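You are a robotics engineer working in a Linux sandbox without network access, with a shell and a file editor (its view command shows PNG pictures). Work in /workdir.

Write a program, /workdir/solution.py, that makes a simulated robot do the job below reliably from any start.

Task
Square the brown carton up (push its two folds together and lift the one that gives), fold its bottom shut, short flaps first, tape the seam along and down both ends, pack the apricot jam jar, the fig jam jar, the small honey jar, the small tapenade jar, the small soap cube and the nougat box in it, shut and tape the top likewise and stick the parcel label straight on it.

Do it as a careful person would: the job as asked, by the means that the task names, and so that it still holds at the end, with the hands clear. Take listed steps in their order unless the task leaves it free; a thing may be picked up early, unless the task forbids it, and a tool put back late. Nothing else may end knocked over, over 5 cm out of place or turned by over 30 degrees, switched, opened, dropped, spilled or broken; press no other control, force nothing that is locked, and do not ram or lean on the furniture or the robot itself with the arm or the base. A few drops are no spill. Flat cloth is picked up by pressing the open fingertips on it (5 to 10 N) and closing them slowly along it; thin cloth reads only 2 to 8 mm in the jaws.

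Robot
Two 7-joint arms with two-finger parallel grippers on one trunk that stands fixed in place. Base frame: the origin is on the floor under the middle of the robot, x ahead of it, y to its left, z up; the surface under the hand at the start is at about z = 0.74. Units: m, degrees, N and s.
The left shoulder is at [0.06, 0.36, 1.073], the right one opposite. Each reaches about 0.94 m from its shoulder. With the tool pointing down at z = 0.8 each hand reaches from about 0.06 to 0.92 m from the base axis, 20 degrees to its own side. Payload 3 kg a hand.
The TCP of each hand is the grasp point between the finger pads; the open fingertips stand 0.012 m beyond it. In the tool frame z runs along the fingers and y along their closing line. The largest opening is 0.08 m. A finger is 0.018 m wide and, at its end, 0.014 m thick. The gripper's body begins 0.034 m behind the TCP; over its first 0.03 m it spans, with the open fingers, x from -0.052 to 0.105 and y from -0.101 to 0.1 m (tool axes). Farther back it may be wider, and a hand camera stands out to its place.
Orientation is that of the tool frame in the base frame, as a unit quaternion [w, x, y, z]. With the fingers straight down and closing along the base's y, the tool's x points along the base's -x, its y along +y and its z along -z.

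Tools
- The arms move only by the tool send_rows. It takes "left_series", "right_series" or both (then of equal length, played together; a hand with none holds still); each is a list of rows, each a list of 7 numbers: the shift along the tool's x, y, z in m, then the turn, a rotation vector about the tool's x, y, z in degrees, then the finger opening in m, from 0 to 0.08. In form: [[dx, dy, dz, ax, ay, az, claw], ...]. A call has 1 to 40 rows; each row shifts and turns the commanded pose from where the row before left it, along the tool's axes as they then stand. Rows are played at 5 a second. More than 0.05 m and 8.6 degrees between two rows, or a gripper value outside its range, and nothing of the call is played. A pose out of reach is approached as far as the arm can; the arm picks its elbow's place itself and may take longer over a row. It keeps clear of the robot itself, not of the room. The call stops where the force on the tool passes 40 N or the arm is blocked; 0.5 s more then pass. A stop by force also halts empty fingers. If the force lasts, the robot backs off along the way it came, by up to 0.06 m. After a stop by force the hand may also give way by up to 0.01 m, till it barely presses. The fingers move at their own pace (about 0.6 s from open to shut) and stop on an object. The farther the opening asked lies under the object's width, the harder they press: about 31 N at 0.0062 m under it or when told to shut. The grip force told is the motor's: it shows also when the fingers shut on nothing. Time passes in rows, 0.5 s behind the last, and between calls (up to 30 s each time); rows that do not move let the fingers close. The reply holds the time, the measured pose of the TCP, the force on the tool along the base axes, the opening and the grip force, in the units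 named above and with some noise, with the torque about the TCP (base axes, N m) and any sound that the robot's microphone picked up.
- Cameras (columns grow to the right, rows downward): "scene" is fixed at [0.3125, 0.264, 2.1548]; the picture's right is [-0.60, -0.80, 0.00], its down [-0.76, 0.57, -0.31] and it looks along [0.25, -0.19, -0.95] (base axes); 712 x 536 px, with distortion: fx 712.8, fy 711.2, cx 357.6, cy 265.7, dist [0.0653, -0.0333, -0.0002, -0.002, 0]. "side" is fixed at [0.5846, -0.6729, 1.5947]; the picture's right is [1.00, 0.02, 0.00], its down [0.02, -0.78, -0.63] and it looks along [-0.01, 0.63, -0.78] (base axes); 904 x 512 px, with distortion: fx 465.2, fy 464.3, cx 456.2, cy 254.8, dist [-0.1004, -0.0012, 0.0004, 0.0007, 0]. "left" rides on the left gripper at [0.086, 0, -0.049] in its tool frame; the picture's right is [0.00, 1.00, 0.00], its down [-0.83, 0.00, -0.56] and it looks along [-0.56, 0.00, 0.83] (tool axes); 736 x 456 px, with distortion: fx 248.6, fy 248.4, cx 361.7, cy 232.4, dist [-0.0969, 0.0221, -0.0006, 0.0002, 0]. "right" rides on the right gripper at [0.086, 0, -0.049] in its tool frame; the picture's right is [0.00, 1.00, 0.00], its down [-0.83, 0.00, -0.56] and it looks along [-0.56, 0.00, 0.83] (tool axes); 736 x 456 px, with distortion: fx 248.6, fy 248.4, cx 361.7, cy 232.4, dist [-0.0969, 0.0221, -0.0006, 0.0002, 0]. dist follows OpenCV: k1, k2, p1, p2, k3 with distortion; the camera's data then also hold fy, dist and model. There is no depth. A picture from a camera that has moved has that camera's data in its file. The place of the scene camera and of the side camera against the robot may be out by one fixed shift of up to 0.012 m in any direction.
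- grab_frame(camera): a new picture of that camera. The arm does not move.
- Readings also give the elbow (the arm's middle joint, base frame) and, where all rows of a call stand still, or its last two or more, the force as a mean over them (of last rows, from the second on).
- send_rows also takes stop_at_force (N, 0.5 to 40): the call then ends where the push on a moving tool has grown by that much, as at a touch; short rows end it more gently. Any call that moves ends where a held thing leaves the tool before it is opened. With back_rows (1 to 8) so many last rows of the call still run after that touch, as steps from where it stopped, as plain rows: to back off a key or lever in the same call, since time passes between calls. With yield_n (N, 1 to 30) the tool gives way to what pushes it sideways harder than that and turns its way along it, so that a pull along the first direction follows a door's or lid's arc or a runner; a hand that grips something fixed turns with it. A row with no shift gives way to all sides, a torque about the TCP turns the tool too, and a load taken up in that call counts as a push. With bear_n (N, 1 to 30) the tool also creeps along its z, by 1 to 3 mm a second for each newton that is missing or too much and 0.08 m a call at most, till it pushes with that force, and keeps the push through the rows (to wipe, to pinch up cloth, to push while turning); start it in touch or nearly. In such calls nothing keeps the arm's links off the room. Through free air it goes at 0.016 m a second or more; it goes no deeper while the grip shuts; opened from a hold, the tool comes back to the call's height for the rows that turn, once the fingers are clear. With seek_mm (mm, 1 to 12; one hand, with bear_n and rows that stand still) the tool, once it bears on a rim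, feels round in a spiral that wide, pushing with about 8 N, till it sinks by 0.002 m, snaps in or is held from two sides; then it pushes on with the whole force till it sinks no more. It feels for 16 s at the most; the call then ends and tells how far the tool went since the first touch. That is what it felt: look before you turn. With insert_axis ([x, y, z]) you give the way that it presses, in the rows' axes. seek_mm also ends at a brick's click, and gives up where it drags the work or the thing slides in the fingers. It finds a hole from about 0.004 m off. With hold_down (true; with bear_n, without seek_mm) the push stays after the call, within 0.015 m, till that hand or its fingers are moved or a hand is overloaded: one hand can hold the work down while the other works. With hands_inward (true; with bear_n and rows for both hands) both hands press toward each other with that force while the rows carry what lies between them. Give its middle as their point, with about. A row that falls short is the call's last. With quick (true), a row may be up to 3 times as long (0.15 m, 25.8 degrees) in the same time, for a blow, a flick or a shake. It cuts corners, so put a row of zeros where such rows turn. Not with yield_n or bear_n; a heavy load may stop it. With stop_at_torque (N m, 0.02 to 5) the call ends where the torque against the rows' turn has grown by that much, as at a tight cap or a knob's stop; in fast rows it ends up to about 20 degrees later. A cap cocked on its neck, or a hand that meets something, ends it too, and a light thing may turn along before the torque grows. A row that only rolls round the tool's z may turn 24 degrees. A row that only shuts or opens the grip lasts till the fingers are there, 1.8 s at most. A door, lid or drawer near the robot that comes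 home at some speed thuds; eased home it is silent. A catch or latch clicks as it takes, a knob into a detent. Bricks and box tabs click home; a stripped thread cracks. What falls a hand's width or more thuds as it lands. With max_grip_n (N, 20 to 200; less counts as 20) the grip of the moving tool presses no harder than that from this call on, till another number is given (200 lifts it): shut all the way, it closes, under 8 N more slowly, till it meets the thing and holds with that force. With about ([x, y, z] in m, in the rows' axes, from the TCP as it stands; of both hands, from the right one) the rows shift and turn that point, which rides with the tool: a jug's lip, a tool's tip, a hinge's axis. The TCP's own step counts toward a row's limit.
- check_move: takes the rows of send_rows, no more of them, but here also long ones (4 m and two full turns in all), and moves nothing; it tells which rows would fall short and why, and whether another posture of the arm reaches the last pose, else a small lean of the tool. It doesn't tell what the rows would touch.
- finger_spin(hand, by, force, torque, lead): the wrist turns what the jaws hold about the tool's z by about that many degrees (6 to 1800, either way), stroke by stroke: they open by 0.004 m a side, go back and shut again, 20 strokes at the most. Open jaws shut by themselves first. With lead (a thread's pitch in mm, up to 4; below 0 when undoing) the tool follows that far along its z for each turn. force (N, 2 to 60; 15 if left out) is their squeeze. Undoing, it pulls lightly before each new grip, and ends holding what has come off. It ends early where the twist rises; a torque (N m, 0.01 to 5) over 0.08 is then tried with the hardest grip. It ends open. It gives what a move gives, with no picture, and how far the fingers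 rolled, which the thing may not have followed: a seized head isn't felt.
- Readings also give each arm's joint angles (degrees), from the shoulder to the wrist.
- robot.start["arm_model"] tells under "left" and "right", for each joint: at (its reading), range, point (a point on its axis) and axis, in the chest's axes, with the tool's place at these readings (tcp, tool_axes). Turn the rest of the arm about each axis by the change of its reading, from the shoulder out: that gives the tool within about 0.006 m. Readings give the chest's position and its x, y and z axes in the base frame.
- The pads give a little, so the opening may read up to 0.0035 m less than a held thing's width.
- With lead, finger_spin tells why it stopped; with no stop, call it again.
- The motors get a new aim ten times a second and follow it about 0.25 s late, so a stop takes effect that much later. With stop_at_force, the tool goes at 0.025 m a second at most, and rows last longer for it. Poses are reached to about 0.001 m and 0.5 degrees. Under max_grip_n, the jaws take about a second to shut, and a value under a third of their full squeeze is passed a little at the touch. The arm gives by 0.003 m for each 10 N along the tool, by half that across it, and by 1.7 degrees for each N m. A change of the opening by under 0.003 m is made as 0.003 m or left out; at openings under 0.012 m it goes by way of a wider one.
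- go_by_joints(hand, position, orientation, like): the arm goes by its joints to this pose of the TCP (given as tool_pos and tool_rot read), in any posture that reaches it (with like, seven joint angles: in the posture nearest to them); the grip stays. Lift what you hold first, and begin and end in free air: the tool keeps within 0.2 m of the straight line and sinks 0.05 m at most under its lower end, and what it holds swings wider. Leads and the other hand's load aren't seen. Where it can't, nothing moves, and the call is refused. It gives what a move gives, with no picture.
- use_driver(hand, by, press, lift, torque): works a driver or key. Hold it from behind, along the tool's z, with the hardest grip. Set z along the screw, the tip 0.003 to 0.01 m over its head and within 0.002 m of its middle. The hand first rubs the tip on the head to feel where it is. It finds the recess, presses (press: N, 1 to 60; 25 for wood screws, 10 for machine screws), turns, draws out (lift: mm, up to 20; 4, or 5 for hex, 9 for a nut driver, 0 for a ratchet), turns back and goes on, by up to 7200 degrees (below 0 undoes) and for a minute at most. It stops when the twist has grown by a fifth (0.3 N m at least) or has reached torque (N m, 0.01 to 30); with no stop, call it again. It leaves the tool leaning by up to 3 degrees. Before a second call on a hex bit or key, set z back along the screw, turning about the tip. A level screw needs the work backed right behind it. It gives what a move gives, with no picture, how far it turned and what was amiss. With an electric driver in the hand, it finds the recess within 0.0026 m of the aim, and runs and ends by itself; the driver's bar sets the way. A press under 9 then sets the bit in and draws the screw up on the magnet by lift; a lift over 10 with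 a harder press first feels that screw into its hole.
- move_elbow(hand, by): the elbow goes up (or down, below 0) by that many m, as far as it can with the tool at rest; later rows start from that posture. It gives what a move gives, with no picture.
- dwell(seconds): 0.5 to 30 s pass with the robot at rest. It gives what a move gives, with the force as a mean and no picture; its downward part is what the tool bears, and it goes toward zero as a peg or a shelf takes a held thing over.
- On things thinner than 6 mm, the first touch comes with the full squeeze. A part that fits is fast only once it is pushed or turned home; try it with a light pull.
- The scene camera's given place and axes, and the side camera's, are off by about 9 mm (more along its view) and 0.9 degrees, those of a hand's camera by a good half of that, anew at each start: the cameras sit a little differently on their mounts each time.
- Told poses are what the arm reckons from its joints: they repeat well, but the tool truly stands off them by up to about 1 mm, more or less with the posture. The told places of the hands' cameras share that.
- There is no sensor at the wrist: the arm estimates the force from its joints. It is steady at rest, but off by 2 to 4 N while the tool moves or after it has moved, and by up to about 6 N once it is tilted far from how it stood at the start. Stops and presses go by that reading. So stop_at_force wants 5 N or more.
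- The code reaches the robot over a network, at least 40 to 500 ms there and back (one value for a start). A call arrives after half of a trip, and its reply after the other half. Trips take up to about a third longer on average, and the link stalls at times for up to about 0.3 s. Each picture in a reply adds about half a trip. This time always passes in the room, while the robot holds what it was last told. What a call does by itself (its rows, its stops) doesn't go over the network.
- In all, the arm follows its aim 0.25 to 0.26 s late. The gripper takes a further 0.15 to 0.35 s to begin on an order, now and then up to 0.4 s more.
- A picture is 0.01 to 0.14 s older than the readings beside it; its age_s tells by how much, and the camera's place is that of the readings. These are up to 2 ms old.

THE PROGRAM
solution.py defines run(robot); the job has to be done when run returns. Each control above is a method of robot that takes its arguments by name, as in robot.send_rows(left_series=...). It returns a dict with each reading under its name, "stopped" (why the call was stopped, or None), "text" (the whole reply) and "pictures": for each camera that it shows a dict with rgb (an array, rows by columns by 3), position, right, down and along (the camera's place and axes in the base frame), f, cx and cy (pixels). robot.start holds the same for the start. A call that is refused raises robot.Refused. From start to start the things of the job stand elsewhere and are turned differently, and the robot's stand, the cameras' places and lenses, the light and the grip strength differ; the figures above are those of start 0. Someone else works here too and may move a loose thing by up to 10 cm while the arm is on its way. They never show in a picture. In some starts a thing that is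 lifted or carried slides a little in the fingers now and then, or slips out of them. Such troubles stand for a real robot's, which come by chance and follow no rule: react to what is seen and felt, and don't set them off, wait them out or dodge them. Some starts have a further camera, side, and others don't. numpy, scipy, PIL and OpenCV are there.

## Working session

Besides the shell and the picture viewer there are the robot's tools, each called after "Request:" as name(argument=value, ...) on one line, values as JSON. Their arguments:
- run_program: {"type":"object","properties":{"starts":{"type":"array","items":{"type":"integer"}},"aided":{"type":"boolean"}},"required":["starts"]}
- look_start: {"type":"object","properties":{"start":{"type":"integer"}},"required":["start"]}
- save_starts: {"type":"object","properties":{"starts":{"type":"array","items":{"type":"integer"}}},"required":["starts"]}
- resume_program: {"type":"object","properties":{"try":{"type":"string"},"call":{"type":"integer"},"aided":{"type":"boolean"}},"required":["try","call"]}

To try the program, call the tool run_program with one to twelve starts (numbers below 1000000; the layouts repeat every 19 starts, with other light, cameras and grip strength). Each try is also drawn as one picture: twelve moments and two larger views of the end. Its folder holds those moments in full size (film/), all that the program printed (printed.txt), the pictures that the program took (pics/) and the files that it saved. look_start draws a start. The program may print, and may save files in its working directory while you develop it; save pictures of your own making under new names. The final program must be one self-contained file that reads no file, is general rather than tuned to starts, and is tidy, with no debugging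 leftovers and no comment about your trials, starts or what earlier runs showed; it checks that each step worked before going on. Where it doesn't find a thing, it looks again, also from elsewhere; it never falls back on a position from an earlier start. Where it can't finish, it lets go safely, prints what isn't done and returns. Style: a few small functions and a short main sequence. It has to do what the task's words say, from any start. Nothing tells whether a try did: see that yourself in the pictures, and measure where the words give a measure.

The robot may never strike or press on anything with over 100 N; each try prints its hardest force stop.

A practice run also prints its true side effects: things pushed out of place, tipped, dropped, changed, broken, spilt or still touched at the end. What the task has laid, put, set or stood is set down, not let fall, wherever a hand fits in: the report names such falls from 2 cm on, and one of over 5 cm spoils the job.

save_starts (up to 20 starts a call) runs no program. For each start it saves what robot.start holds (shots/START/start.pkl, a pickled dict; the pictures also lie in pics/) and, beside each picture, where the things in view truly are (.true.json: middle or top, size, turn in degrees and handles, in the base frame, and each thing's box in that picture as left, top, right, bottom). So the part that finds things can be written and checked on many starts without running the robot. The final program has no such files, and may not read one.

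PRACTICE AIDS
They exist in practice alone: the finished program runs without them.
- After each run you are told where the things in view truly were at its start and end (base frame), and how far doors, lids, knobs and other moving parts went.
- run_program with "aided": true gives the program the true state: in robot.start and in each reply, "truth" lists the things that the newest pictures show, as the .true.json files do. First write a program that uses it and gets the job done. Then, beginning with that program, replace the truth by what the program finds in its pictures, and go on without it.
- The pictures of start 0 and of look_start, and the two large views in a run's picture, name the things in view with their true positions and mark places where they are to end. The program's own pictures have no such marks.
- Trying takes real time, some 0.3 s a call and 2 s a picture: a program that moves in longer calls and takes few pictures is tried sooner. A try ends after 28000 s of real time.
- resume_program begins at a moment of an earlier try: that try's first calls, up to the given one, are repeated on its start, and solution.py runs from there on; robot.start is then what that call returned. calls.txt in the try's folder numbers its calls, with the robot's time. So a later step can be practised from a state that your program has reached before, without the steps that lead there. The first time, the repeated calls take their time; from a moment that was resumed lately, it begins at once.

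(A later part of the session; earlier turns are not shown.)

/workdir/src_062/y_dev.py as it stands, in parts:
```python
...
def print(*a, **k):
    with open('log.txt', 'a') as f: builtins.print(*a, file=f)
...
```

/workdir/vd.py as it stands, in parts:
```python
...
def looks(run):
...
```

```bash
cd /workdir && for s in 59 63 58; do ./L 062_start$s "roll|run_tape" 200 | grep -a -A22 "find tape gun" | grep -a "roll\|run_tape" | head -16 | sed 's/| th.* in / in /'; echo; done; cat t_far.py
```

```text
#116 roll |r 815,27,1035 e -0,0,1 F 1,2,-6 w 22.0  in 619,22,900 y-179
#117 roll |r 809,26,1035 e 0,-0,1 F 1,2,-6 w 22.0  in 619,22,900 y-179
#118 roll |r 799,26,1035 e 0,0,1 F 1,1,-6 w 22.0  in 619,22,900 y-179
#119 roll |r 795,26,1035 e 1,0,2 F 4,0,-6 w 22.0  in 619,22,900 y-179
#120 roll |r 793,26,1035 e 1,0,1 F 4,0,-7 w 22.0  in 619,22,900 y-179
#121 roll |r 792,25,1036 e 1,-1,2 F 4,1,-7 w 22.2  in 619,22,900 y-179
#122 roll |r 791,25,1035 e 2,-0,1 F 4,0,-6 w 22.2  in 619,22,900 y-179
#123 roll |r 790,26,1035 e 2,0,1 F 5,-0,-6 w 22.4  in 619,22,900 y-179
#124 roll |r 788,26,1035 e 1,-0,1 F 5,0,-6 w 22.4  in 619,22,900 y-179
#125 roll |r 788,26,1035 e 1,-0,2 F 5,0,-6 w 22.7  in 619,22,900 y-179
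#126 roll |r 785,26,1086 e -0,0,2 F 2,2,-6 w 22.9  in 619,22,900 y-179
#127 roll |r 781,26,1101 e -0,1,1 F 1,1,-6 w 22.0  in 619,22,900 y-179
#128 roll |r 771,26,1098 e 0,1,1 F 1,0,-5 w 22.0  in 619,22,900 y-179
#129 roll |r 771,26,1097 e -0,0,3 F 1,0,-0 w 22.0  in 619,22,900 y-179
#130 roll |r 771,26,1097 e -0,0,3 F 2,0,1 w 22.0  in 619,22,900 y-179
#131 roll |r 704,25,1102 e 0,1,3 F 2,1,3 w 22.0  in 619,22,899 y-179

#118 roll |r 830,-53,1035 e 0,1,1 F -0,4,-2 w 22.0  in 631,-53,899 y179
#119 roll |r 823,-54,1035 e -0,0,1 F -0,5,-2 w 22.0  in 631,-53,899 y179
#120 roll |r 814,-53,1035 e 1,1,1 F -1,4,-3 w 22.0  in 631,-53,899 y179
#121 roll |r 810,-54,1035 e 1,0,1 F 1,5,-2 w 22.0  in 631,-53,899 y179
#122 roll |r 808,-53,1035 e 1,0,1 F 2,4,-2 w 22.0  in 631,-53,899 y179
#123 roll |r 806,-53,1036 e 1,1,2 F 2,5,-1 w 22.2  in 631,-53,899 y179
#124 roll |r 804,-53,1035 e 1,1,2 F 3,4,-2 w 22.4  in 631,-53,899 y179
#125 roll |r 802,-53,1035 e 0,1,1 F 3,4,-1 w 22.4  in 631,-53,899 y179
#126 roll |r 802,-53,1036 e 1,1,2 F 2,4,-2 w 22.6  in 631,-53,899 y179
#127 roll |r 800,-53,1085 e 1,1,2 F 1,5,-2 w 22.8  in 631,-53,899 y179
#128 roll |r 796,-53,1101 e 0,1,1 F -1,5,-2 w 22.0  in 631,-53,899 y179
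#129 roll |r 785,-53,1098 e -1,0,1 F -1,5,-2 w 22.0  in 631,-53,899 y179
#130 roll |r 786,-52,1097 e 0,1,2 F -0,4,0 w 22.0  in 631,-53,899 y179
#131 roll |r 786,-52,1097 e -0,1,3 F 0,4,4 w 22.0  in 631,-53,899 y179
#132 roll |r 785,-53,1096 e -0,1,3 F 0,4,6 w 22.0  in 631,-53,899 y179
#133 roll |r 719,-52,1101 e 0,1,3 F -0,4,8 w 22.0  in 631,-53,899 y179

#137 roll |r 825,49,1033 e -1,-0,-1 F -2,0,-5 w 22.0  in 628,41,899 y-178
#138 roll |r 820,49,1033 e 0,-0,-1 F -3,-0,-5 w 22.0  in 628,41,899 y-178
#139 roll |r 809,48,1033 e -0,-0,-1 F -3,0,-4 w 22.0  in 628,41,899 y-178
#140 roll |r 805,48,1034 e 1,-0,-0 F 2,1,-5 w 22.0  in 628,41,899 y-178
#141 roll |r 803,48,1033 e 1,-0,-1 F 3,1,-6 w 22.0  in 627,40,899 y-178
#142 roll |r 802,48,1033 e 1,-0,-0 F 3,0,-6 w 22.0  in 627,40,899 y-178
#143 roll |r 801,48,1033 e 1,-0,-1 F 3,-0,-6 w 22.1  in 627,40,899 y-178
#144 roll |r 800,48,1034 e 1,-0,-0 F 4,-1,-5 w 22.1  in 627,40,899 y-178
#145 roll |r 799,48,1034 e 2,-0,-0 F 4,-1,-5 w 22.1  in 627,40,899 y-178
#146 roll |r 798,48,1083 e 1,-0,-1 F 1,-0,-6 w 22.3  in 627,40,899 y-178 NOTE ['rip']
#147 roll |r 792,48,1100 e -1,0,-0 F -2,-0,-5 w 22.0  in 627,40,899 y-178
#148 roll |r 782,48,1098 e -0,0,1 F -1,0,3 w 22.0  in 627,40,899 y-178 NOTE ['rip']
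#149 roll |r 714,45,1103 e -1,0,1 F 0,0,4 w 22.0  in 627,40,899 y-178 NOTE ['rip,rip']
#150 run_tape |l 606,98,920 e -0,-1,2 F -0,0,11  in 627,39,899 y-178
#151 roll |r 420,34,1062 e 21,2,9 F -2,-1,1 w 22.0  in 627,39,899 y-178 NOTE ['rip,rip,rip,rip,rip']
#152 roll |r 399,33,1051 e -0,1,-1 F -2,0,0 w 22.0  in 627,39,899 y-178 NOTE ['rip']

import glob,re,sys
for d in sorted(glob.glob('runs/*')):
    if int(d[5:8])<int(sys.argv[1]): continue
    try: L=open(d+'/log.txt',errors='ignore').read().split('\n')
    except Exception: continue
    R=[]
    for l in L:
        m=re.match(r'#(\d+) (\w+) \|r (\S+) e (\S+) F (\S+)(?: w (\S+))?',l)
        if m: R.append((int(m[1]),m[2],[int(v) for v in m[3].split(',')],[float(v) for v in m[4].split(',')],[float(v) for v in m[5].split(',')],float(m[6] or 0),'rip' in l))
    i=0
    while i<len(R):
        if R[i][1]=='roll' and R[i-1][1]!='roll' and R[i][2][0]>700:
            j=i
            while j<len(R) and abs(R[j][2][2]-R[i][2][2])<6: j+=1
            if j<len(R)-3: print(d[5:],R[i][0],'z',R[i][2][2],'n',j-i,'dF',R[j-1][4][0]-R[i+1][4][0],'travel',R[i+1][2][0]-R[j-1][2][0],'w',R[i][5],R[j-1][5],R[j][5],'rip',[int(r[6]) for r in R[j:j+7]])
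            i=j
        i+=1
```

```bash
cd /workdir && python t_far.py 30 | cut -c1-150
```

```text
059_start38 111 z 1034 n 6 dF 4.0 travel 17 w 22.0 22.0 22.0 rip [1, 0, 0, 1, 0, 1, 1]
059_start39 121 z 1032 n 9 dF 8.0 travel 21 w 22.0 22.0 22.4 rip [1, 0, 1, 1, 1, 1, 0]
059_start41 104 z 1034 n 5 dF 5.0 travel 12 w 21.9 21.9 21.9 rip [1, 0, 1, 0, 1, 1, 0]
059_start41 298 z 964 n 6 dF 5.0 travel 14 w 21.9 21.9 21.9 rip [1, 0, 1, 0, 1, 1, 1]
059_start44 104 z 1035 n 3 dF 6.0 travel 9 w 21.8 22.1 22.1 rip [1, 1, 0, 0, 0, 0, 1]
059_start46 112 z 1035 n 6 dF 6.0 travel 16 w 21.9 21.9 22.0 rip [1, 0, 0, 0, 1, 0, 1]
059_start47 102 z 1033 n 6 dF 5.0 travel 16 w 21.9 21.9 21.9 rip [1, 0, 0, 1, 1, 1, 1]
059_start47 338 z 964 n 6 dF 3.0 travel 16 w 21.9 21.9 21.9 rip [1, 0, 0, 1, 0, 1, 1]
059_start50 104 z 1035 n 6 dF 4.0 travel 17 w 21.8 22.1 22.1 rip [1, 0, 0, 0, 0, 0, 1]
059_start50 300 z 965 n 8 dF 5.0 travel 20 w 21.8 22.3 22.3 rip [1, 0, 0, 0, 1, 0, 1]
059_start56 113 z 1035 n 6 dF 4.0 travel 16 w 21.8 22.1 22.1 rip [1, 0, 0, 1, 0, 1, 1]
059_start56 307 z 966 n 7 dF 4.0 travel 18 w 21.8 22.1 22.1 rip [1, 0, 0, 1, 0, 0, 1]
061_start0 77 z 1034 n 1 dF -1.0 travel -404 w 21.8 21.8 21.8 rip [0, 0, 0, 0, 0, 0, 0]
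061_start11 80 z 1032 n 1 dF 0.0 travel -405 w 22.0 22.0 22.0 rip [0, 0, 0, 0, 0, 0, 0]
061_start13 77 z 1033 n 1 dF 0.0 travel -403 w 21.9 21.9 21.9 rip [0, 0, 0, 0, 0, 0, 0]
061_start4 79 z 1033 n 1 dF 1.0 travel -404 w 21.8 21.8 21.8 rip [0, 0, 0, 0, 0, 0, 0]
061_start8 77 z 1033 n 1 dF 0.0 travel -404 w 21.8 21.8 21.8 rip [0, 0, 0, 0, 0, 0, 0]
062_start58 137 z 1033 n 9 dF 7.0 travel 21 w 22.0 22.1 22.3 rip [1, 0, 1, 1, 1, 1, 0]
062_start58 194 z 1032 n 7 dF 6.0 travel 18 w 22.0 22.0 22.0 rip [1, 0, 0, 1, 0, 1, 1]
062_start58 250 z 1034 n 6 dF 4.0 travel 16 w 22.0 22.0 22.1 rip [1, 0, 0, 1, 0, 1, 1]
062_start58 307 z 1033 n 5 dF 4.0 travel 13 w 22.0 22.0 22.0 rip [1, 0, 0, 0, 1, 1, 1]
062_start58 361 z 1035 n 5 dF 5.0 travel 14 w 22.0 22.0 22.0 rip [1, 0, 0, 0, 1, 0, 1]
062_start58 417 z 1035 n 7 dF 6.0 travel 18 w 22.0 22.0 22.1 rip [1, 0, 0, 0, 0, 0, 1]
062_start59 116 z 1035 n 10 dF 4.0 travel 21 w 22.0 22.7 22.9 rip [0, 0, 0, 0, 0, 0, 0]
062_start59 178 z 1036 n 9 dF 4.0 travel 22 w 22.0 22.4 22.7 rip [0, 0, 0, 0, 0, 0, 0]
062_start60 164 z 1036 n 6 dF 5.0 travel 16 w 21.9 22.0 22.1 rip [1, 0, 0, 0, 1, 0, 0]
062_start60 222 z 1034 n 7 dF 4.0 travel 19 w 21.9 22.1 22.2 rip [1, 0, 0, 1, 0, 0, 1]
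062_start60 281 z 1034 n 6 dF 4.0 travel 16 w 21.9 22.0 22.1 rip [1, 0, 0, 0, 1, 0, 1]
062_start60 338 z 1035 n 9 dF 4.0 travel 21 w 21.9 22.2 22.3 rip [1, 0, 0, 1, 0, 0, 1]
062_start60 399 z 1034 n 7 dF 4.0 travel 17 w 21.9 22.0 22.2 rip [1, 0, 0, 1, 1, 1, 0]
062_start61 111 z 1034 n 7 dF 3.0 travel 23 w 22.0 22.4 22.4 rip [0, 0, 0, 0, 0, 0, 0]
062_start61 170 z 1035 n 8 dF 1.0 travel 22 w 22.0 22.2 22.4 rip [0, 0, 0, 0, 0, 0, 0]
062_start62 125 z 1035 n 6 dF 5.0 travel 17 w 21.8 21.8 21.8 rip [1, 0, 0, 1, 0, 0, 1]
062_start62 182 z 1034 n 6 dF 4.0 travel 16 w 21.8 21.8 21.8 rip [1, 0, 0, 1, 0, 0, 1]
062_start62 240 z 1034 n 6 dF 5.0 travel 16 w 21.8 21.8 21.8 rip [1, 0, 0, 1, 0, 1, 1]
062_start62 297 z 1034 n 6 dF 7.0 travel 16 w 21.8 21.8 21.8 rip [1, 0, 0, 0, 0, 0, 1]
062_start62 356 z 1035 n 5 dF 4.0 travel 14 w 21.8 21.8 21.8 rip [1, 0, 0, 0, 0, 0, 1]
062_start62 414 z 1034 n 6 dF 5.0 travel 17 w 21.8 21.8 21.8 rip [1, 0, 0, 0, 0, 0, 1]
062_start63 118 z 1035 n 9 dF 2.0 travel 21 w 22.0 22.6 22.8 rip [0, 0, 0, 0, 0, 0, 0]
062_start63 179 z 1035 n 8 dF 4.0 travel 21 w 22.0 22.2 22.4 rip [0, 0, 0, 0, 0, 0, 0]
062_start64 135 z 1032 n 1 dF 0.0 travel -2 w 21.9 21.9 21.9 rip [0, 0, 0, 0, 0, 0, 0]
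062_start66 117 z 1034 n 1 dF 0.0 travel -2 w 22.0 22.0 22.0 rip [0, 0, 0, 0, 0, 0, 0]
062_start67 115 z 1034 n 8 dF 4.0 travel 22 w 22.1 22.4 22.7 rip [0, 0, 0, 0, 0, 0, 0]
```

```bash
cd /workdir && cat kin.py | head -80; python - <<'E'
import json
L=[json.loads(l) for l in open('runs/063_start59/looks.jsonl')]
for k,t in L[2]['truth'].items():
    if 'tape' in k: print(json.dumps(t)[:900])
E
```

```text
import numpy as np, pickle
from base import *
_m = pickle.load(open('shots/0/start.pkl','rb'))['arm_model']
CH = V(0,0,1.073)
def _rod(a, t):
    K = np.array([[0,-a[2],a[1]],[a[2],0,-a[0]],[-a[1],a[0],0]]); return np.eye(3)+np.sin(t)*K+(1-np.cos(t))*K@K
def fk(h, q):
    m = _m[h]; R = np.eye(3); t = CH.copy(); ax=[]; pt=[]
    for i in range(7):
        a = unit(m['axis'][i]); p = np.array(m['point'][i]); ax.append(R@a); pt.append(R@p+t)
        Ri = _rod(a, np.radians(q[i]-m['at'][i])); t = t + R@(p-Ri@p); R = R@Ri
    return R@np.array(m['tcp'])+t, R@np.array(m['tool_axes']).T, np.array(ax), np.array(pt)
def ik(h, p, R, q0, it=60, centre=0.05):
    lim = np.array(_m[h]['range']); q = np.array(q0, float); mid = lim.mean(1); half=(lim[:,1]-lim[:,0])/2
    for k in range(it):
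        P, Q, ax, pt = fk(h, q)
        e = np.r_[p-P, 0.3*Rot.from_matrix(R@Q.T).as_rotvec()]
        J = np.vstack([np.cross(ax, P-pt).T, 0.3*ax.T])
        Ji = J.T@np.linalg.inv(J@J.T+1e-4*np.eye(6))
        s=(q-mid)/half
        dq = Ji@e + (np.eye(7)-Ji@J)@(-centre*(s**5*4+0.2*s))*(k<it-8)
        dq *= min(1, 0.3/np.abs(dq).max()); q = np.clip(q+np.degrees(dq), lim[:,0], lim[:,1])
    return q, np.linalg.norm(e)
def margin(h,q):
    lim = np.array(_m[h]['range']); return np.minimum(q-lim[:,0], lim[:,1]-q).min()
def postures(h,p,R,n=20):
    lim = np.array(_m[h]['range']); rng=np.random.default_rng(0); out=[]
    for i in range(n):
        q0=rng.uniform(lim[:,0],lim[:,1]); q0[:3]=rng.uniform(-50,50,3)
        q,e=ik(h,p,R,q0,150)
        if e<2e-3 and all(np.abs(q-o).max()>25 for o in out): out.append(q)
    for q in out: print(h, q.round(), 'margin %.0f'%margin(h,q), 'elbow', fk(h,q)[3][3].round(2))
    return out
{"name": "small tapenade jar", "centre": [0.717, 0.287, 0.774], "size": [0.049, 0.049, 0.058], "yaw": -174.0, "tilt": 0, "foot_top_z": [0.745, 0.803]}
{"name": "green tape gun", "centre": [0.675, -0.233, 0.769], "size": [0.307, 0.125, 0.058], "yaw": 7.0, "tilt": 0, "foot_top_z": [0.74, 0.798], "handles": [[0.584, -0.261, 0.769]]}
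```

```bash
cd /workdir && grep -n "swing_round\|0\.6[01]" src_059/d_job.py src_056/d_job.py | cut -c1-200; grep -a "flap force" runs/06[23]_*/log.txt | awk '{printf "%s %s/%s; ", substr($1,6,11), $5,$6}'; echo; grep -a "out of reach\|reach" runs/062_*/log.txt | cut -c1-330 | head; grep -a -h "see_carton" runs/06[23]_*/log.txt | grep -a "(53, 53, 0, 0)" | cut -c1-110 | awk 'NR%2==0'
```

```text
src_059/d_job.py:131:        self.advance(self.box._replace(x=0.61, y=self.line, yaw=0), swing_round)
062_start57 7.9/-0.8; 062_start57 2.7/-0.3; 062_start57 4.5/-1.0; 062_start58 1.6/0.8; 062_start58 7.0/1.1; 062_start58 9.9/-0.4; 062_start58 0.8/1.9; 062_start58 0.6/-0.9; 062_start58 0.7/0.7; 062_start58 0.2/-0.1; 062_start58 0.6/0.0; 062_start59 1.6/-1.1; 062_start59 6.5/-1.8; 062_start59 1.0/1.5; 062_start60 5.4/3.4; 062_start60 11.1/5.2; 062_start60 13.0/4.4; 062_start60 4.7/3.7; 062_start60 4.2/5.1; 062_start60 5.0/4.0; 062_start60 3.5/4.3; 062_start60 3.1/2.9; 062_start61 -1.6/-7.0; 062_start61 0.4/-6.7; 062_start61 -3.1/-5.7; 062_start62 1.5/0.4; 062_start62 12.3/0.5; 062_start62 8.6/0.4; 062_start62 0.9/-0.4; 062_start62 2.0/-0.1; 062_start62 0.5/1.7; 062_start62 2.2/1.0; 062_start62 0.3/-0.2; 062_start63 9.8/1.6; 062_start63 9.3/1.8; 062_start63 3.1/0.9; 062_start64 -0.5/-0.8; 062_start64 5.1/-0.6; 062_start64 7.0/-1.5; 062_start65 3.4/1.4; 062_start65 7.7/2.2; 062_start65 5.3/1.2; 062_start66 7.0/-0.5; 062_start66 8.1/-1.3; 062_start67 3.7/1.4; 062_start67 9.1/-0.1; 062_start68 1.9/-4.3; 062_start68 0.5/-2.7; 062_start68 -2.1/-2.6; 063_start57 5.6/-0.3; 063_start65 7.2/1.9; 
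runs/062_start59/log.txt:#199 run_tape |l 792,-1,946 e -13,7,46 F 1,-1,1 w 0.0 | th 90 BB:51 FB:56 LB:87 RB:87 in 725,-15,899 y156 NOTE ['left hand out of reach, approached as far as the arm can: row 10 (row 10: the arm is stretched; short by 0.02 m and 4.0 degrees)']
runs/062_start59/log.txt:Trouble: a pose was out of reach
runs/062_start59/log.txt:#201 let_go |l 791,2,973 e -4,-9,-101 F -1,-1,-1 | th 90 BB:51 FB:52 LB:87 RB:87 in 716,-14,899 y156 NOTE ['left hand out of reach, approached as far as the arm can: row 2 (row 2: the arm is stretched; short by 0.01 m and 0.0 degrees)']
runs/062_start59/log.txt:#205 park |l 788,2,992 e 338,-278,-88 F -1,-1,-0 | th 90 BB:51 FB:52 LB:87 RB:87 in 716,-14,899 y156 NOTE ['left hand out of reach, approached as far as the arm can: row 1 (row 1: the arm is stretched; short by 0.01 m and 0.0 degrees)']
runs/062_start59/log.txt:FAILED a pose was out of reach
runs/062_start59/log.txt:#210 let_go |l 788,4,1002 e -4,-11,-118 F -1,-1,-1 | th 90 BB:51 FB:52 LB:87 RB:87 in 716,-14,899 y156 NOTE ['left hand out of reach, approached as far as the arm can: row 1 (row 1: the arm is stretched; short by 0.009 m and 0.0 degrees)']
runs/062_start59/log.txt:Stopped, as a pose was out of reach. Not done: shut and tape the bottom; turn the carton over; pack the apricot jam jar; pack the fig jam jar; pack the small honey jar; pack the small tapenade jar; pack the small soap cube; pack the nougat box; fold the top; shut and tape the top; stick the label on; tak
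runs/062_start61/log.txt:#191 run_tape |l 790,-7,948 e -33,21,48 F -2,2,1 w 0.0 | th 90 BB:51 FB:53 LB:87 RB:87 in 722,-22,899 y157 NOTE ['left hand out of reach, approached as far as the arm can: row 8 (row 8: the arm is stretched; short by 0.005 m and 1.0 degrees)']
runs/062_start61/log.txt:Trouble: a pose was out of reach
runs/062_start61/log.txt:#193 let_go |l 788,-3,974 e -6,-12,-101 F -2,-0,-0 | th 90 BB:51 FB:52 LB:87 RB:87 in 715,-22,899 y158 NOTE ['left hand out of reach, approached as far as the arm can: row 2 (row 2: the arm is stretched; short by 0.01 m and 0.0 degrees)']
   > 72 see_carton 612,-16,-3 (53, 53, 0, 0) | th 87 LB:54 RB:54 in 617,-18,900 y-180 [0.48, 0.2] 2s
   > 90 see_carton 613,-28,-2 (53, 53, 0, 0) | th 87 LB:54 RB:54 in 617,-30,900 y-180 [0.47, 0.18] 2s
   > 79 see_carton 612,-9,-2 (53, 53, 0, 0) | th 87 LB:54 RB:54 in 617,-11,900 y-180 [0.46, 0.17] 2s
   > 82 see_carton 611,-47,-2 (53, 53, 0, 0) | th 87 LB:54 RB:54 in 616,-49,900 y-180 [0.47, 0.21] 2s
   > 74 see_carton 614,-19,-2 (53, 53, 0, 0) | th 87 LB:54 RB:54 in 618,-20,900 y-180 [0.43, 0.17] 2s
   > 78 see_carton 612,-18,-3 (53, 53, 0, 0) | th 87 LB:54 RB:54 in 617,-21,900 y180 [0.46, 0.17] 2s
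   > 81 see_carton 614,-79,-3 (53, 53, 0, 0) | th 87 LB:54 RB:54 in 619,-80,900 y-180 [0.47, 0.23] 2s
   > 88 see_carton 613,-18,-2 (53, 53, 0, 0) | th 87 LB:54 RB:54 in 618,-19,900 y-180 [0.49, 0.19] 2s
   > 79 see_carton 610,-15,-2 (53, 53, 0, 0) | th 87 LB:53 RB:54 in 614,-17,900 y-180 [0.45, 0.17] 2s
   > 79 see_carton 615,-18,-2 (53, 53, 0, 0) | th 87 LB:54 RB:55 in 619,-20,900 y-180 [0.48, 0.18] 2s
   > 79 see_carton 611,-12,-2 (53, 53, 0, 0) | th 87 LB:54 RB:54 in 615,-14,900 y-180 [0.49, 0.18] 2s
   > 83 see_carton 613,-18,-2 (53, 53, 0, 0) | th 87 LB:54 RB:54 in 618,-20,900 y-180 [0.47, 0.18] 2s
   > 72 see_carton 613,-17,-2 (53, 53, 0, 0) | th 87 LB:54 RB:54 in 617,-18,900 y-180 [0.47, 0.19] 2s
   > 79 see_carton 611,-16,-2 (53, 53, 0, 0) | th 87 LB:52 RB:53 in 615,-19,900 y-180 [0.44, 0.17] 2sgrep: src_056/d_job.py: No such file or directory
```

```bash
cd /workdir && for r in runs/059_* runs/062_*; do echo -n "$r: "; grep -aE "^#[0-9]+ roll" $r/log.txt | grep -aoE " w [0-9.]+" | awk '$2>22.9{printf "%s ", $2}'; echo; done | grep -v ": $"; ./L 059_start44 "roll|run_tape" 170 | sed -n '/^#104/,/^#125/p' | sed 's/| th.* in / in /'; ./L 062_start60 "roll|run_tape" 170 | sed -n '/^#164/,/^#198/p' | sed 's/| th.* in / in /'
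```

```text
runs/059_start44: 28.8 
runs/062_start67: 24.0 29.4 23.7 23.4 23.4 23.0 23.0 23.0 23.0 23.0 23.0 27.2 25.3 25.0 
#104 roll |r 806,-86,1035 e -1,2,1 F -1,-4,-3 w 21.8  in 619,-75,900 y178
#105 roll |r 801,-85,1036 e -0,2,2 F 0,-1,-2 w 21.8  in 619,-75,900 y178
#106 roll |r 792,-86,1036 e 1,1,3 F 6,-3,-5 w 22.1  in 618,-75,900 y177
#107 roll |r 791,-85,1086 e 0,2,2 F 6,-2,-4 w 22.1  in 618,-75,900 y177 NOTE ['rip']
#108 roll |r 787,-85,1102 e 0,2,2 F 4,-2,-1 w 21.8  in 618,-75,900 y177 NOTE ['rip']
#109 roll |r 779,-85,1105 e 2,1,8 F 10,-1,6 w 22.1  in 618,-75,900 y177
#110 roll |r 699,-82,1109 e 3,1,8 F 8,-1,8 w 28.8  in 617,-75,900 y177
#111 run_tape |l 592,-19,918 e -1,0,0 F 1,-0,1  in 418,-64,900 y177 NOTE ['snap']
#112 roll |r 401,-66,1062 e 20,2,10 F -1,-2,-4 w 21.8  in 418,-64,900 y177
#113 roll |r 381,-65,1053 e -0,3,1 F 0,-2,-2 w 21.8  in 414,-64,900 y177
#114 roll |r 312,-61,1000 e 7,3,27 F -2,-2,1 w 22.1  in row 27 (right hand): the force on the
FAILED stopped in row 27 (right hand): the force on the tool passed its limit at 45 N (the readings are from after the stop); the commanded pose is now the measured one
#120 let_go |r 312,-60,1000 e -0,0,240 F -2,-3,2 w 21.8  in row 1 (right hand): the force on the tool chan
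Stopped,as stopped in row 27 (right hand): the force on the tool passed its limit at 45 N (the readings are from after the stop); the commanded pose is now the measured o
#164 roll |r 815,34,1036 e 1,-0,2 F -4,-4,1 w 21.9  in 620,22,899 y-176
#165 roll |r 809,34,1036 e -0,-0,2 F -4,-3,1 w 21.9  in 620,22,899 y-176
#166 roll |r 798,33,1036 e -1,0,2 F -4,-4,-0 w 21.9  in 620,22,899 y-176
#167 roll |r 794,32,1036 e 1,-0,2 F -1,-3,1 w 21.9  in 620,22,899 y-176
#168 roll |r 793,32,1036 e 1,-1,2 F 0,-2,1 w 21.9  in 620,22,899 y-176
#169 roll |r 793,32,1036 e 2,-0,2 F 1,-3,2 w 22.0  in 620,22,899 y-176 NOTE ['rip']
#170 roll |r 790,33,1086 e 0,0,3 F -1,-4,2 w 22.1  in 620,22,899 y-176 NOTE ['rip']
#171 roll |r 785,32,1101 e -0,-0,1 F -4,-3,-0 w 21.9  in 620,22,899 y-176
#172 roll |r 776,32,1099 e 0,-0,2 F -2,-3,1 w 21.9  in 620,22,899 y-176
#173 roll |r 776,32,1096 e -0,0,1 F -2,-3,1 w 21.9  in 620,22,899 y-176
#174 roll |r 775,32,1095 e -0,0,3 F -2,-3,7 w 21.9  in 620,22,899 y-176 NOTE ['rip']
#175 roll |r 775,32,1094 e -1,0,4 F -2,-3,9 w 21.9  in 620,22,899 y-176
#176 roll |r 775,32,1095 e -1,0,5 F -1,-3,11 w 21.9  in 620,22,899 y-176
#177 roll |r 704,28,1099 e 0,1,5 F -2,-3,10 w 21.9  in 620,22,899 y-176 NOTE ['rip,rip']
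#178 run_tape |l 595,80,919 e 1,0,2 F 1,-3,7  in 620,21,899 y-176
#179 roll |r 410,10,1056 e 21,2,11 F -3,-4,6 w 22.2  in 620,21,899 y-176 NOTE ['rip,rip,rip,rip,rip']
#180 roll |r 389,9,1046 e 1,1,1 F -4,-4,7 w 22.2  in 620,21,898 y-176 NOTE ['rip']
#181 roll |r 313,4,973 e -0,0,0 F -4,-3,1 w 21.9  in 620,20,898 y-176
#182 roll |r 318,4,974 e 0,-0,1 F -3,-4,1 w 21.9  in 620,20,898 y-176
#183 run_tape |l 744,39,897 e 1,1,-3 F 2,-1,1 w .0  in 620,21,899 y-176
#184 run_tape |l 734,38,898 e 1,1,-3 F 3,1,1 w .0  in 619,21,899 y-176
#185 roll |r 325,5,973 e 0,0,0 F -3,-4,1 w 21.9  in 619,22,899 y-176
#186 roll |r 328,6,973 e 0,1,0 F -3,-4,-0 w 21.9  in 620,21,899 y-176
#187 roll |r 330,6,973 e -1,1,0 F -6,-4,1 w 21.9  in 621,22,899 y-176
#188 roll |r 330,6,972 e -2,1,-1 F -8,-4,2 w 21.9  in 621,22,899 y-176 NOTE ['rip']
#189 roll |r 332,6,926 e -1,1,-0 F -9,-3,2 w 21.9  in 622,22,899 y-176 NOTE ['rip']
#190 roll |r 425,12,1027 e -0,1,0 F -7,-3,-0 w 22.3  in 621,21,899 y-176 NOTE ['snap']
#191 roll |r 418,-120,1045 e 0,0,0 F -3,-3,1 w 22.2  in 619,21,899 y-176
#192 run_tape |l 555,239,1104 e 0,0,-2 F 3,0,-1  in 619,21,899 y-176
 > 201 find tape gun 673,-343,2 n0 true 673,-343,769 y1 t0 [.88] 3s
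 > 205 see_carton 617,22,4 (90,90,52,52)  in 619,21,899 y-176 [.48,.53] 1s
 > flap force 4.2 5.1
 > 215 see_carton 613,19,5 (90,90,90,90)  in 614,19,899 y-174 [.38] 0s
 > 217 find tape gun 673,-343,1 n0 true 673,-343,769 y1 t0 [.88] 3s
#222 roll |r 809,38,1034 e 0,1,1 F -3,-3,0 w 21.9  in 614,19,899 y-174
#223 roll |r 804,38,1035 e 1,1,1 F -3,-3,0 w 21.9  in 614,19,899 y-174
#224 roll |r 793,36,1034 e 0,1,1 F -4,-4,1 w 21.9  in 614,19,899 y-174
#225 roll |r 788,36,1035 e 0,1,1 F -0,-2,1 w 22.0  in 614,19,899 y-174
#226 roll |r 787,36,1035 e 1,1,1 F 0,-2,1 w 22.0  in 614,19,899 y-174
#227 roll |r 786,36,1035 e 1,1,1 F 0,-2,0 w 22.0  in 614,19,899 y-174
#228 roll |r 785,35,1035 e 2,0,1 F 1,-2,1 w 22.1  in 614,19,899 y-174
#229 roll |r 783,35,1086 e 1,1,2 F 1,-2,2 w 22.2  in 614,19,899 y-174 NOTE ['rip']
#230 roll |r 778,36,1101 e -0,2,1 F -4,-4,0 w 21.9  in 614,19,899 y-174
#231 roll |r 768,35,1097 e 0,1,1 F -4,-3,0 w 21.9  in 614,19,899 y-174
#232 roll |r 768,35,1096 e -0,2,2 F -3,-3,3 w 21.9  in 614,19,899 y-174 NOTE ['rip']
#233 roll |r 768,35,1095 e -0,2,3 F -3,-3,8 w 21.9  in 614,19,899 y-174
#234 roll |r 769,35,1094 e 0,1,3 F -3,-3,9 w 21.9  in 614,19,899 y-174
#235 roll |r 698,29,1100 e 0,2,3 F -2,-4,10 w 21.9  in 614,19,899 y-174 NOTE ['rip,rip']
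#236 run_tape |l 588,75,919 e 1,-0,2 F 0,-3,13  in 614,17,899 y-174
#237 roll |r 404,2,1058 e 20,3,12 F -3,-4,8 w 22.0  in 614,17,898 y-174 NOTE ['rip,rip,rip,rip,rip,rip']
#238 roll |r 384,-0,1048 e 0,1,1 F -2,-4,5 w 22.0  in 614,17,899 y-174
#239 roll |r 308,-8,972 e -0,1,-1 F -4,-4,0 w 21.9  in 615,17,898 y-174
#240 roll |r 312,-7,973 e -0,1,0 F -4,-4,-0 w 21.9  in 614,17,899 y-174
#241 run_tape |l 737,38,898 e 1,-0,-2 F 3,0,1 w .0  in 614,18,899 y-174
#242 run_tape |l 728,38,898 e 1,1,-2 F 0,1,0 w .0  in 614,18,899 y-174
#243 roll |r 320,-6,974 e 0,1,1 F -4,-2,1 w 21.9  in 614,18,899 y-174
#244 roll |r 323,-6,973 e -1,1,0 F -4,-3,1 w 21.9  in 614,18,899 y-174
#245 roll |r 324,-6,973 e -1,1,-0 F -7,-4,-0 w 21.9  in 615,17,899 y-173
#246 roll |r 325,-6,973 e -2,1,-0 F -8,-4,0 w 21.9  in 616,17,899 y-173 NOTE ['rip']
#247 roll |r 326,-6,973 e -2,1,0 F -9,-4,-0 w 21.9  in 616,17,899 y-173
#248 roll |r 327,-5,972 e -2,2,-1 F -11,-4,0 w 21.9  in 617,17,899 y-173
#249 roll |r 328,-5,926 e -2,2,-1 F -10,-4,2 w 22.0  in 617,17,900 y-173 NOTE ['rip']
#250 roll |r 421,3,1026 e -1,2,-0 F -8,-4,1 w 22.6  in 616,17,899 y-174 NOTE ['snap']
#251 roll |r 418,-128,1044 e -0,1,-1 F -4,-3,0 w 22.6  in 614,16,899 y-173
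#252 run_tape |l 543,232,1104 e 1,-1,-2 F -0,0,-1  in 614,16,899 y-173
 > 261 find tape gun 675,-340,2 n0 true 674,-340,769 y1 t0 [.88] 3s
 > 264 see_carton 612,16,6 (90,90,52,52)  in 614,16,899 y-173 [.47,.52] 1s
 > flap force 5.0 4.0
 > 274 see_carton 608,15,7 (90,90,90,90)  in 609,15,899 y-172 [.37] 0s
 > 276 find tape gun 674,-340,2 n0 true 674,-340,769 y1 t0 [.89] 3s
#281 roll |r 802,43,1034 e -1,4,0 F -3,-4,-0 w 21.9  in 609,15,899 y-172
#282 roll |r 797,42,1034 e -1,4,-0 F -4,-4,-1 w 21.9  in 609,15,899 y-172
#283 roll |r 787,40,1034 e -1,3,1 F -3,-2,0 w 21.9  in 609,15,899 y-172
#284 roll |r 783,40,1035 e 0,3,1 F -1,-2,-0 w 21.9  in 609,15,899 y-172
#285 roll |r 782,39,1035 e 1,3,1 F -1,-2,-0 w 21.9  in 609,15,899 y-172
#286 roll |r 781,38,1035 e 1,2,1 F 0,-2,-0 w 22.0  in 609,15,899 y-172
#287 roll |r 780,39,1085 e 1,3,1 F -0,-3,1 w 22.1  in 609,15,899 y-172 NOTE ['rip']
#288 roll |r 774,39,1100 e -1,3,1 F -3,-3,-1 w 21.9  in 609,15,899 y-172
#289 roll |r 764,38,1097 e -1,3,0 F -4,-4,1 w 21.9  in 609,15,899 y-172
#290 roll |r 764,38,1096 e -1,4,1 F -4,-4,1 w 21.9  in 609,15,899 y-172
#291 roll |r 764,38,1095 e -1,4,2 F -3,-4,5 w 21.9  in 609,15,899 y-172 NOTE ['rip']
#292 roll |r 764,38,1095 e -0,3,2 F -2,-4,8 w 21.9  in 609,15,899 y-172
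#293 roll |r 692,29,1100 e -1,4,3 F -2,-2,10 w 21.9  in 609,14,899 y-172 NOTE ['rip,rip']
#294 run_tape |l 582,69,919 e 1,-2,1 F 2,-2,8  in 610,13,899 y-172
#295 roll |r 400,-7,1058 e 21,5,11 F -3,-4,5 w 22.0  in 610,13,898 y-172 NOTE ['rip,rip,rip,rip,rip,rip']
#296 roll |r 380,-9,1048 e -0,3,0 F -3,-3,4 w 22.0  in 609,13,898 y-172
#297 roll |r 304,-18,972 e -0,3,-1 F -4,-4,1 w 21.9  in 610,13,898 y-172
#298 roll |r 309,-18,972 e -0,3,-1 F -4,-3,1 w 21.9  in 610,13,898 y-172
#299 run_tape |l 731,38,897 e 0,-0,-3 F 1,-0,-0 w .0  in 609,14,899 y-172
#300 run_tape |l 722,36,898 e 1,-2,-2 F 3,0,-1 w .0  in 609,14,899 y-172
#301 roll |r 316,-17,972 e -0,3,-1 F -4,-4,-0 w 21.9  in 609,14,899 y-172
#302 roll |r 318,-17,972 e -1,3,-1 F -4,-4,-0 w 21.9  in 609,14,899 y-172
#303 roll |r 320,-16,972 e -1,3,-1 F -7,-4,-0 w 21.9  in 610,14,899 y-172
#304 roll |r 321,-17,972 e -2,3,-1 F -8,-4,0 w 21.9  in 611,14,899 y-172 NOTE ['rip']
#305 roll |r 321,-16,972 e -2,3,-1 F -10,-4,1 w 21.9  in 611,14,899 y-172
#306 roll |r 322,-16,925 e -2,3,-2 F -8,-4,1 w 21.9  in 612,14,900 y-172 NOTE ['rip']
#307 roll |r 416,-4,1025 e -1,4,-1 F -8,-4,-0 w 22.4  in 610,14,899 y-172 NOTE ['snap']
#308 roll |r 417,-136,1044 e -0,3,-1 F -4,-3,1 w 22.4  in 609,14,899 y-172
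#309 run_tape |l 531,226,1104 e -0,-2,-3 F 2,-0,0  in 609,14,899 y-172
 > 318 find tape gun 676,-336,3 n0 true 675,-336,769 y2 t0 [.89] 3s
 > 321 see_carton 607,13,7 (90,90,52,52)  in 609,14,899 y-172 [.46,.51] 1s
 > flap force 3.5 4.3
 > 331 see_carton 603,13,9 (90,90,90,90)  in 605,12,899 y-171 [.38] 1s
 > 333 find tape gun 676,-336,3 n0 true 675,-336,769 y2 t0 [.89] 3s
#338 roll |r 798,45,1035 e 0,3,1 F -4,-2,-0 w 21.9  in 605,12,899 y-171
#339 roll |r 793,44,1035 e 1,2,1 F -3,-3,0 w 21.9  in 605,12,899 y-171
#340 roll |r 783,43,1035 e 1,3,1 F -3,-3,0 w 21.9  in 605,12,899 y-171
#341 roll |r 778,42,1035 e 1,3,1 F -2,-3,1 w 21.9  in 605,12,899 y-171
#342 roll |r 775,42,1035 e 2,3,1 F 1,-2,0 w 22.0  in 605,12,899 y-171
#343 roll |r 774,41,1035 e 2,3,1 F 2,-2,0 w 22.0  in 605,12,899 y-171
#344 roll |r 774,41,1035 e 2,3,1 F 1,-2,1 w 22.1  in 605,12,899 y-171
#345 roll |r 772,41,1035 e 2,3,1 F 1,-3,1 w 22.1  in 605,12,899 y-171
#346 roll |r 772,40,1034 e 2,2,1 F 1,-3,0 w 22.2  in 605,12,899 y-171
#347 roll |r 770,40,1086 e 1,3,2 F 0,-3,2 w 22.3  in 605,12,899 y-171 NOTE ['rip']
#348 roll |r 765,40,1100 e 0,3,0 F -3,-4,1 w 21.9  in 605,12,899 y-171
#349 roll |r 755,38,1097 e 0,2,-0 F -3,-4,0 w 21.9  in 605,12,899 y-171
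#350 roll |r 755,38,1095 e -0,3,2 F -3,-3,4 w 21.9  in 605,12,899 y-171 NOTE ['rip']
#351 roll |r 754,38,1095 e -1,3,2 F -2,-3,7 w 21.9  in 605,12,899 y-171
#352 roll |r 754,38,1094 e -1,3,3 F -2,-3,8 w 21.9  in 605,12,899 y-171
#353 roll |r 688,29,1099 e -0,4,3 F -3,-3,9 w 21.9  in 605,12,899 y-171 NOTE ['rip,rip']
#354 run_tape |l 575,66,919 e 0,-2,1 F 2,-3,9  in 605,10,898 y-171
#355 roll |r 397,-16,1057 e 21,6,10 F -4,-3,6 w 22.1  in 605,10,898 y-171 NOTE ['rip,rip,rip,rip,rip,rip']
#356 roll |r 376,-19,1046 e -0,3,-0 F -4,-4,4 w 22.1  in 605,10,898 y-171
#357 roll |r 301,-30,971 e 1,3,-2 F -5,-3,-1 w 21.9  in 605,10,898 y-171
#358 roll |r 306,-29,971 e 0,3,-2 F -4,-4,0 w 21.9  in 605,10,898 y-171
#359 run_tape |l 726,39,898 e 1,-1,-2 F 2,0,1 w .0  in 605,12,899 y-171
#360 run_tape |l 717,37,898 e 1,-1,-2 F 1,-0,-1 w .0  in 604,12,899 y-171
#361 roll |r 313,-29,972 e 1,3,-1 F -2,-3,0 w 21.9  in 604,12,899 y-171
#362 roll |r 316,-28,972 e 0,3,-1 F -5,-3,1 w 21.9  in 605,12,899 y-170
#363 roll |r 317,-27,970 e -1,3,-2 F -8,-4,0 w 21.9  in 606,12,899 y-170 NOTE ['rip']
#364 roll |r 318,-28,971 e -1,3,-2 F -9,-4,0 w 21.9  in 606,12,899 y-170
#365 roll |r 319,-27,925 e -1,3,-2 F -11,-5,2 w 21.9  in 607,12,900 y-170 NOTE ['rip']
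#366 roll |r 411,-13,1025 e -0,4,-2 F -8,-3,-1 w 22.4  in 605,12,899 y-170 NOTE ['snap']
#367 roll |r 415,-145,1043 e -1,3,-1 F -4,-2,0 w 22.4  in 602,11,899 y-170
#368 run_tape |l 520,221,1104 e -0,-2,-3 F 3,1,-2  in 602,11,899 y-170
 > 378 find tape gun 678,-332,4 n0 true 678,-332,769 y3 t0 [.87] 3s
 > 381 see_carton 601,11,9 (90,90,52,52)  in 602,11,899 y-170 [.45,.49] 1s
 > flap force 3.1 2.9
 > 392 see_carton 599,10,9 (90,90,90,90)  in 601,9,899 y-170 [.37] 1s
 > 394 find tape gun 678,-332,4 n0 true 678,-332,769 y3 t0 [.88] 4s
#399 roll |r 794,43,1034 e -0,1,0 F -4,-3,-0 w 21.9  in 601,9,899 y-170
#400 roll |r 788,42,1033 e -0,0,-1 F -4,-4,0 w 21.9  in 601,9,899 y-170
#401 roll |r 778,40,1034 e -0,0,0 F -4,-3,0 w 21.9  in 601,9,899 y-170
#402 roll |r 774,39,1034 e 1,0,0 F -1,-3,-0 w 21.9  in 601,9,899 y-170
#403 roll |r 773,39,1034 e 1,-0,0 F -1,-2,-1 w 22.0  in 601,9,899 y-170
#404 roll |r 772,38,1034 e 1,-0,-0 F -0,-2,-1 w 22.0  in 600,9,899 y-170
#405 roll |r 771,38,1034 e 1,-0,1 F 0,-2,-0 w 22.0  in 600,9,899 y-170
#406 roll |r 770,38,1084 e 1,0,1 F 0,-2,0 w 22.2  in 600,9,899 y-170 NOTE ['rip']
#407 roll |r 765,38,1099 e -0,0,-0 F -4,-3,-0 w 21.9  in 600,9,899 y-170
#408 roll |r 755,36,1097 e -0,0,0 F -4,-3,2 w 21.9  in 600,9,899 y-170
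#409 roll |r 754,37,1096 e -1,1,1 F -4,-3,5 w 21.9  in 600,9,899 y-170 NOTE ['rip']
#410 roll |r 685,25,1101 e 0,0,1 F -3,-3,6 w 21.9  in 600,9,899 y-170 NOTE ['rip']
#411 run_tape |l 570,64,920 e 0,-1,2 F -1,-2,5  in 600,9,899 y-170
#412 roll |r 394,-23,1061 e 21,4,10 F -3,-4,4 w 21.9  in 600,8,899 y-170 NOTE ['rip,rip,rip,rip,rip,rip']
#413 roll |r 372,-27,1051 e -0,0,0 F -4,-4,2 w 21.9  in 600,8,899 y-170
#414 roll |r 297,-38,972 e -0,1,-1 F -4,-4,-1 w 21.9  in 601,9,899 y-170
#415 roll |r 302,-38,972 e -0,1,-1 F -4,-4,-1 w 21.9  in 601,9,899 y-170
#416 run_tape |l 721,38,900 e -0,-0,-0 F 1,1,-1 w .0  in 601,9,899 y-170
#417 run_tape |l 713,36,900 e 0,-1,-0 F 3,0,-1 w .0  in 600,9,899 y-170
#418 roll |r 309,-37,972 e -0,1,-0 F -4,-4,-0 w 21.9  in 600,9,899 y-170
#419 roll |r 312,-36,972 e -1,1,-0 F -5,-4,-0 w 21.9  in 601,9,899 y-170
#420 roll |r 313,-36,972 e -2,1,-1 F -8,-4,-0 w 21.9  in 602,9,899 y-170 NOTE ['rip']
#421 roll |r 314,-36,972 e -2,0,-0 F -9,-4,-1 w 21.9  in 603,9,899 y-169
#422 roll |r 315,-36,972 e -2,1,-1 F -11,-5,0 w 21.9  in 603,10,899 y-169
#423 roll |r 316,-36,926 e -2,0,-1 F -10,-4,1 w 22.0  in 603,10,900 y-169 NOTE ['rip']
#424 roll |r 408,-20,1026 e -1,1,-1 F -7,-3,-2 w 22.6  in 602,9,899 y-169 NOTE ['snap']
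#425 roll |r 415,-152,1044 e -0,0,-1 F -5,-3,0 w 22.6  in 600,8,899 y-169
#426 run_tape |l 514,218,1106 e -0,-1,-0 F 1,-1,-1  in 600,8,899 y-169
 > 435 find tape gun 680,-330,5 n0 true 680,-330,769 y4 t0 [.89] 3s
 > 438 see_carton 598,8,10 (90,90,52,52)  in 600,8,899 y-169 [.45,.5] 1s
FAILED the tape does not lie as it should
Stopped,as the tape does not lie as it should. Not done: shut and tape the bottom; turn the carton over; pack the apricot jam jar; pack the fig jam jar; pack the small ho
```

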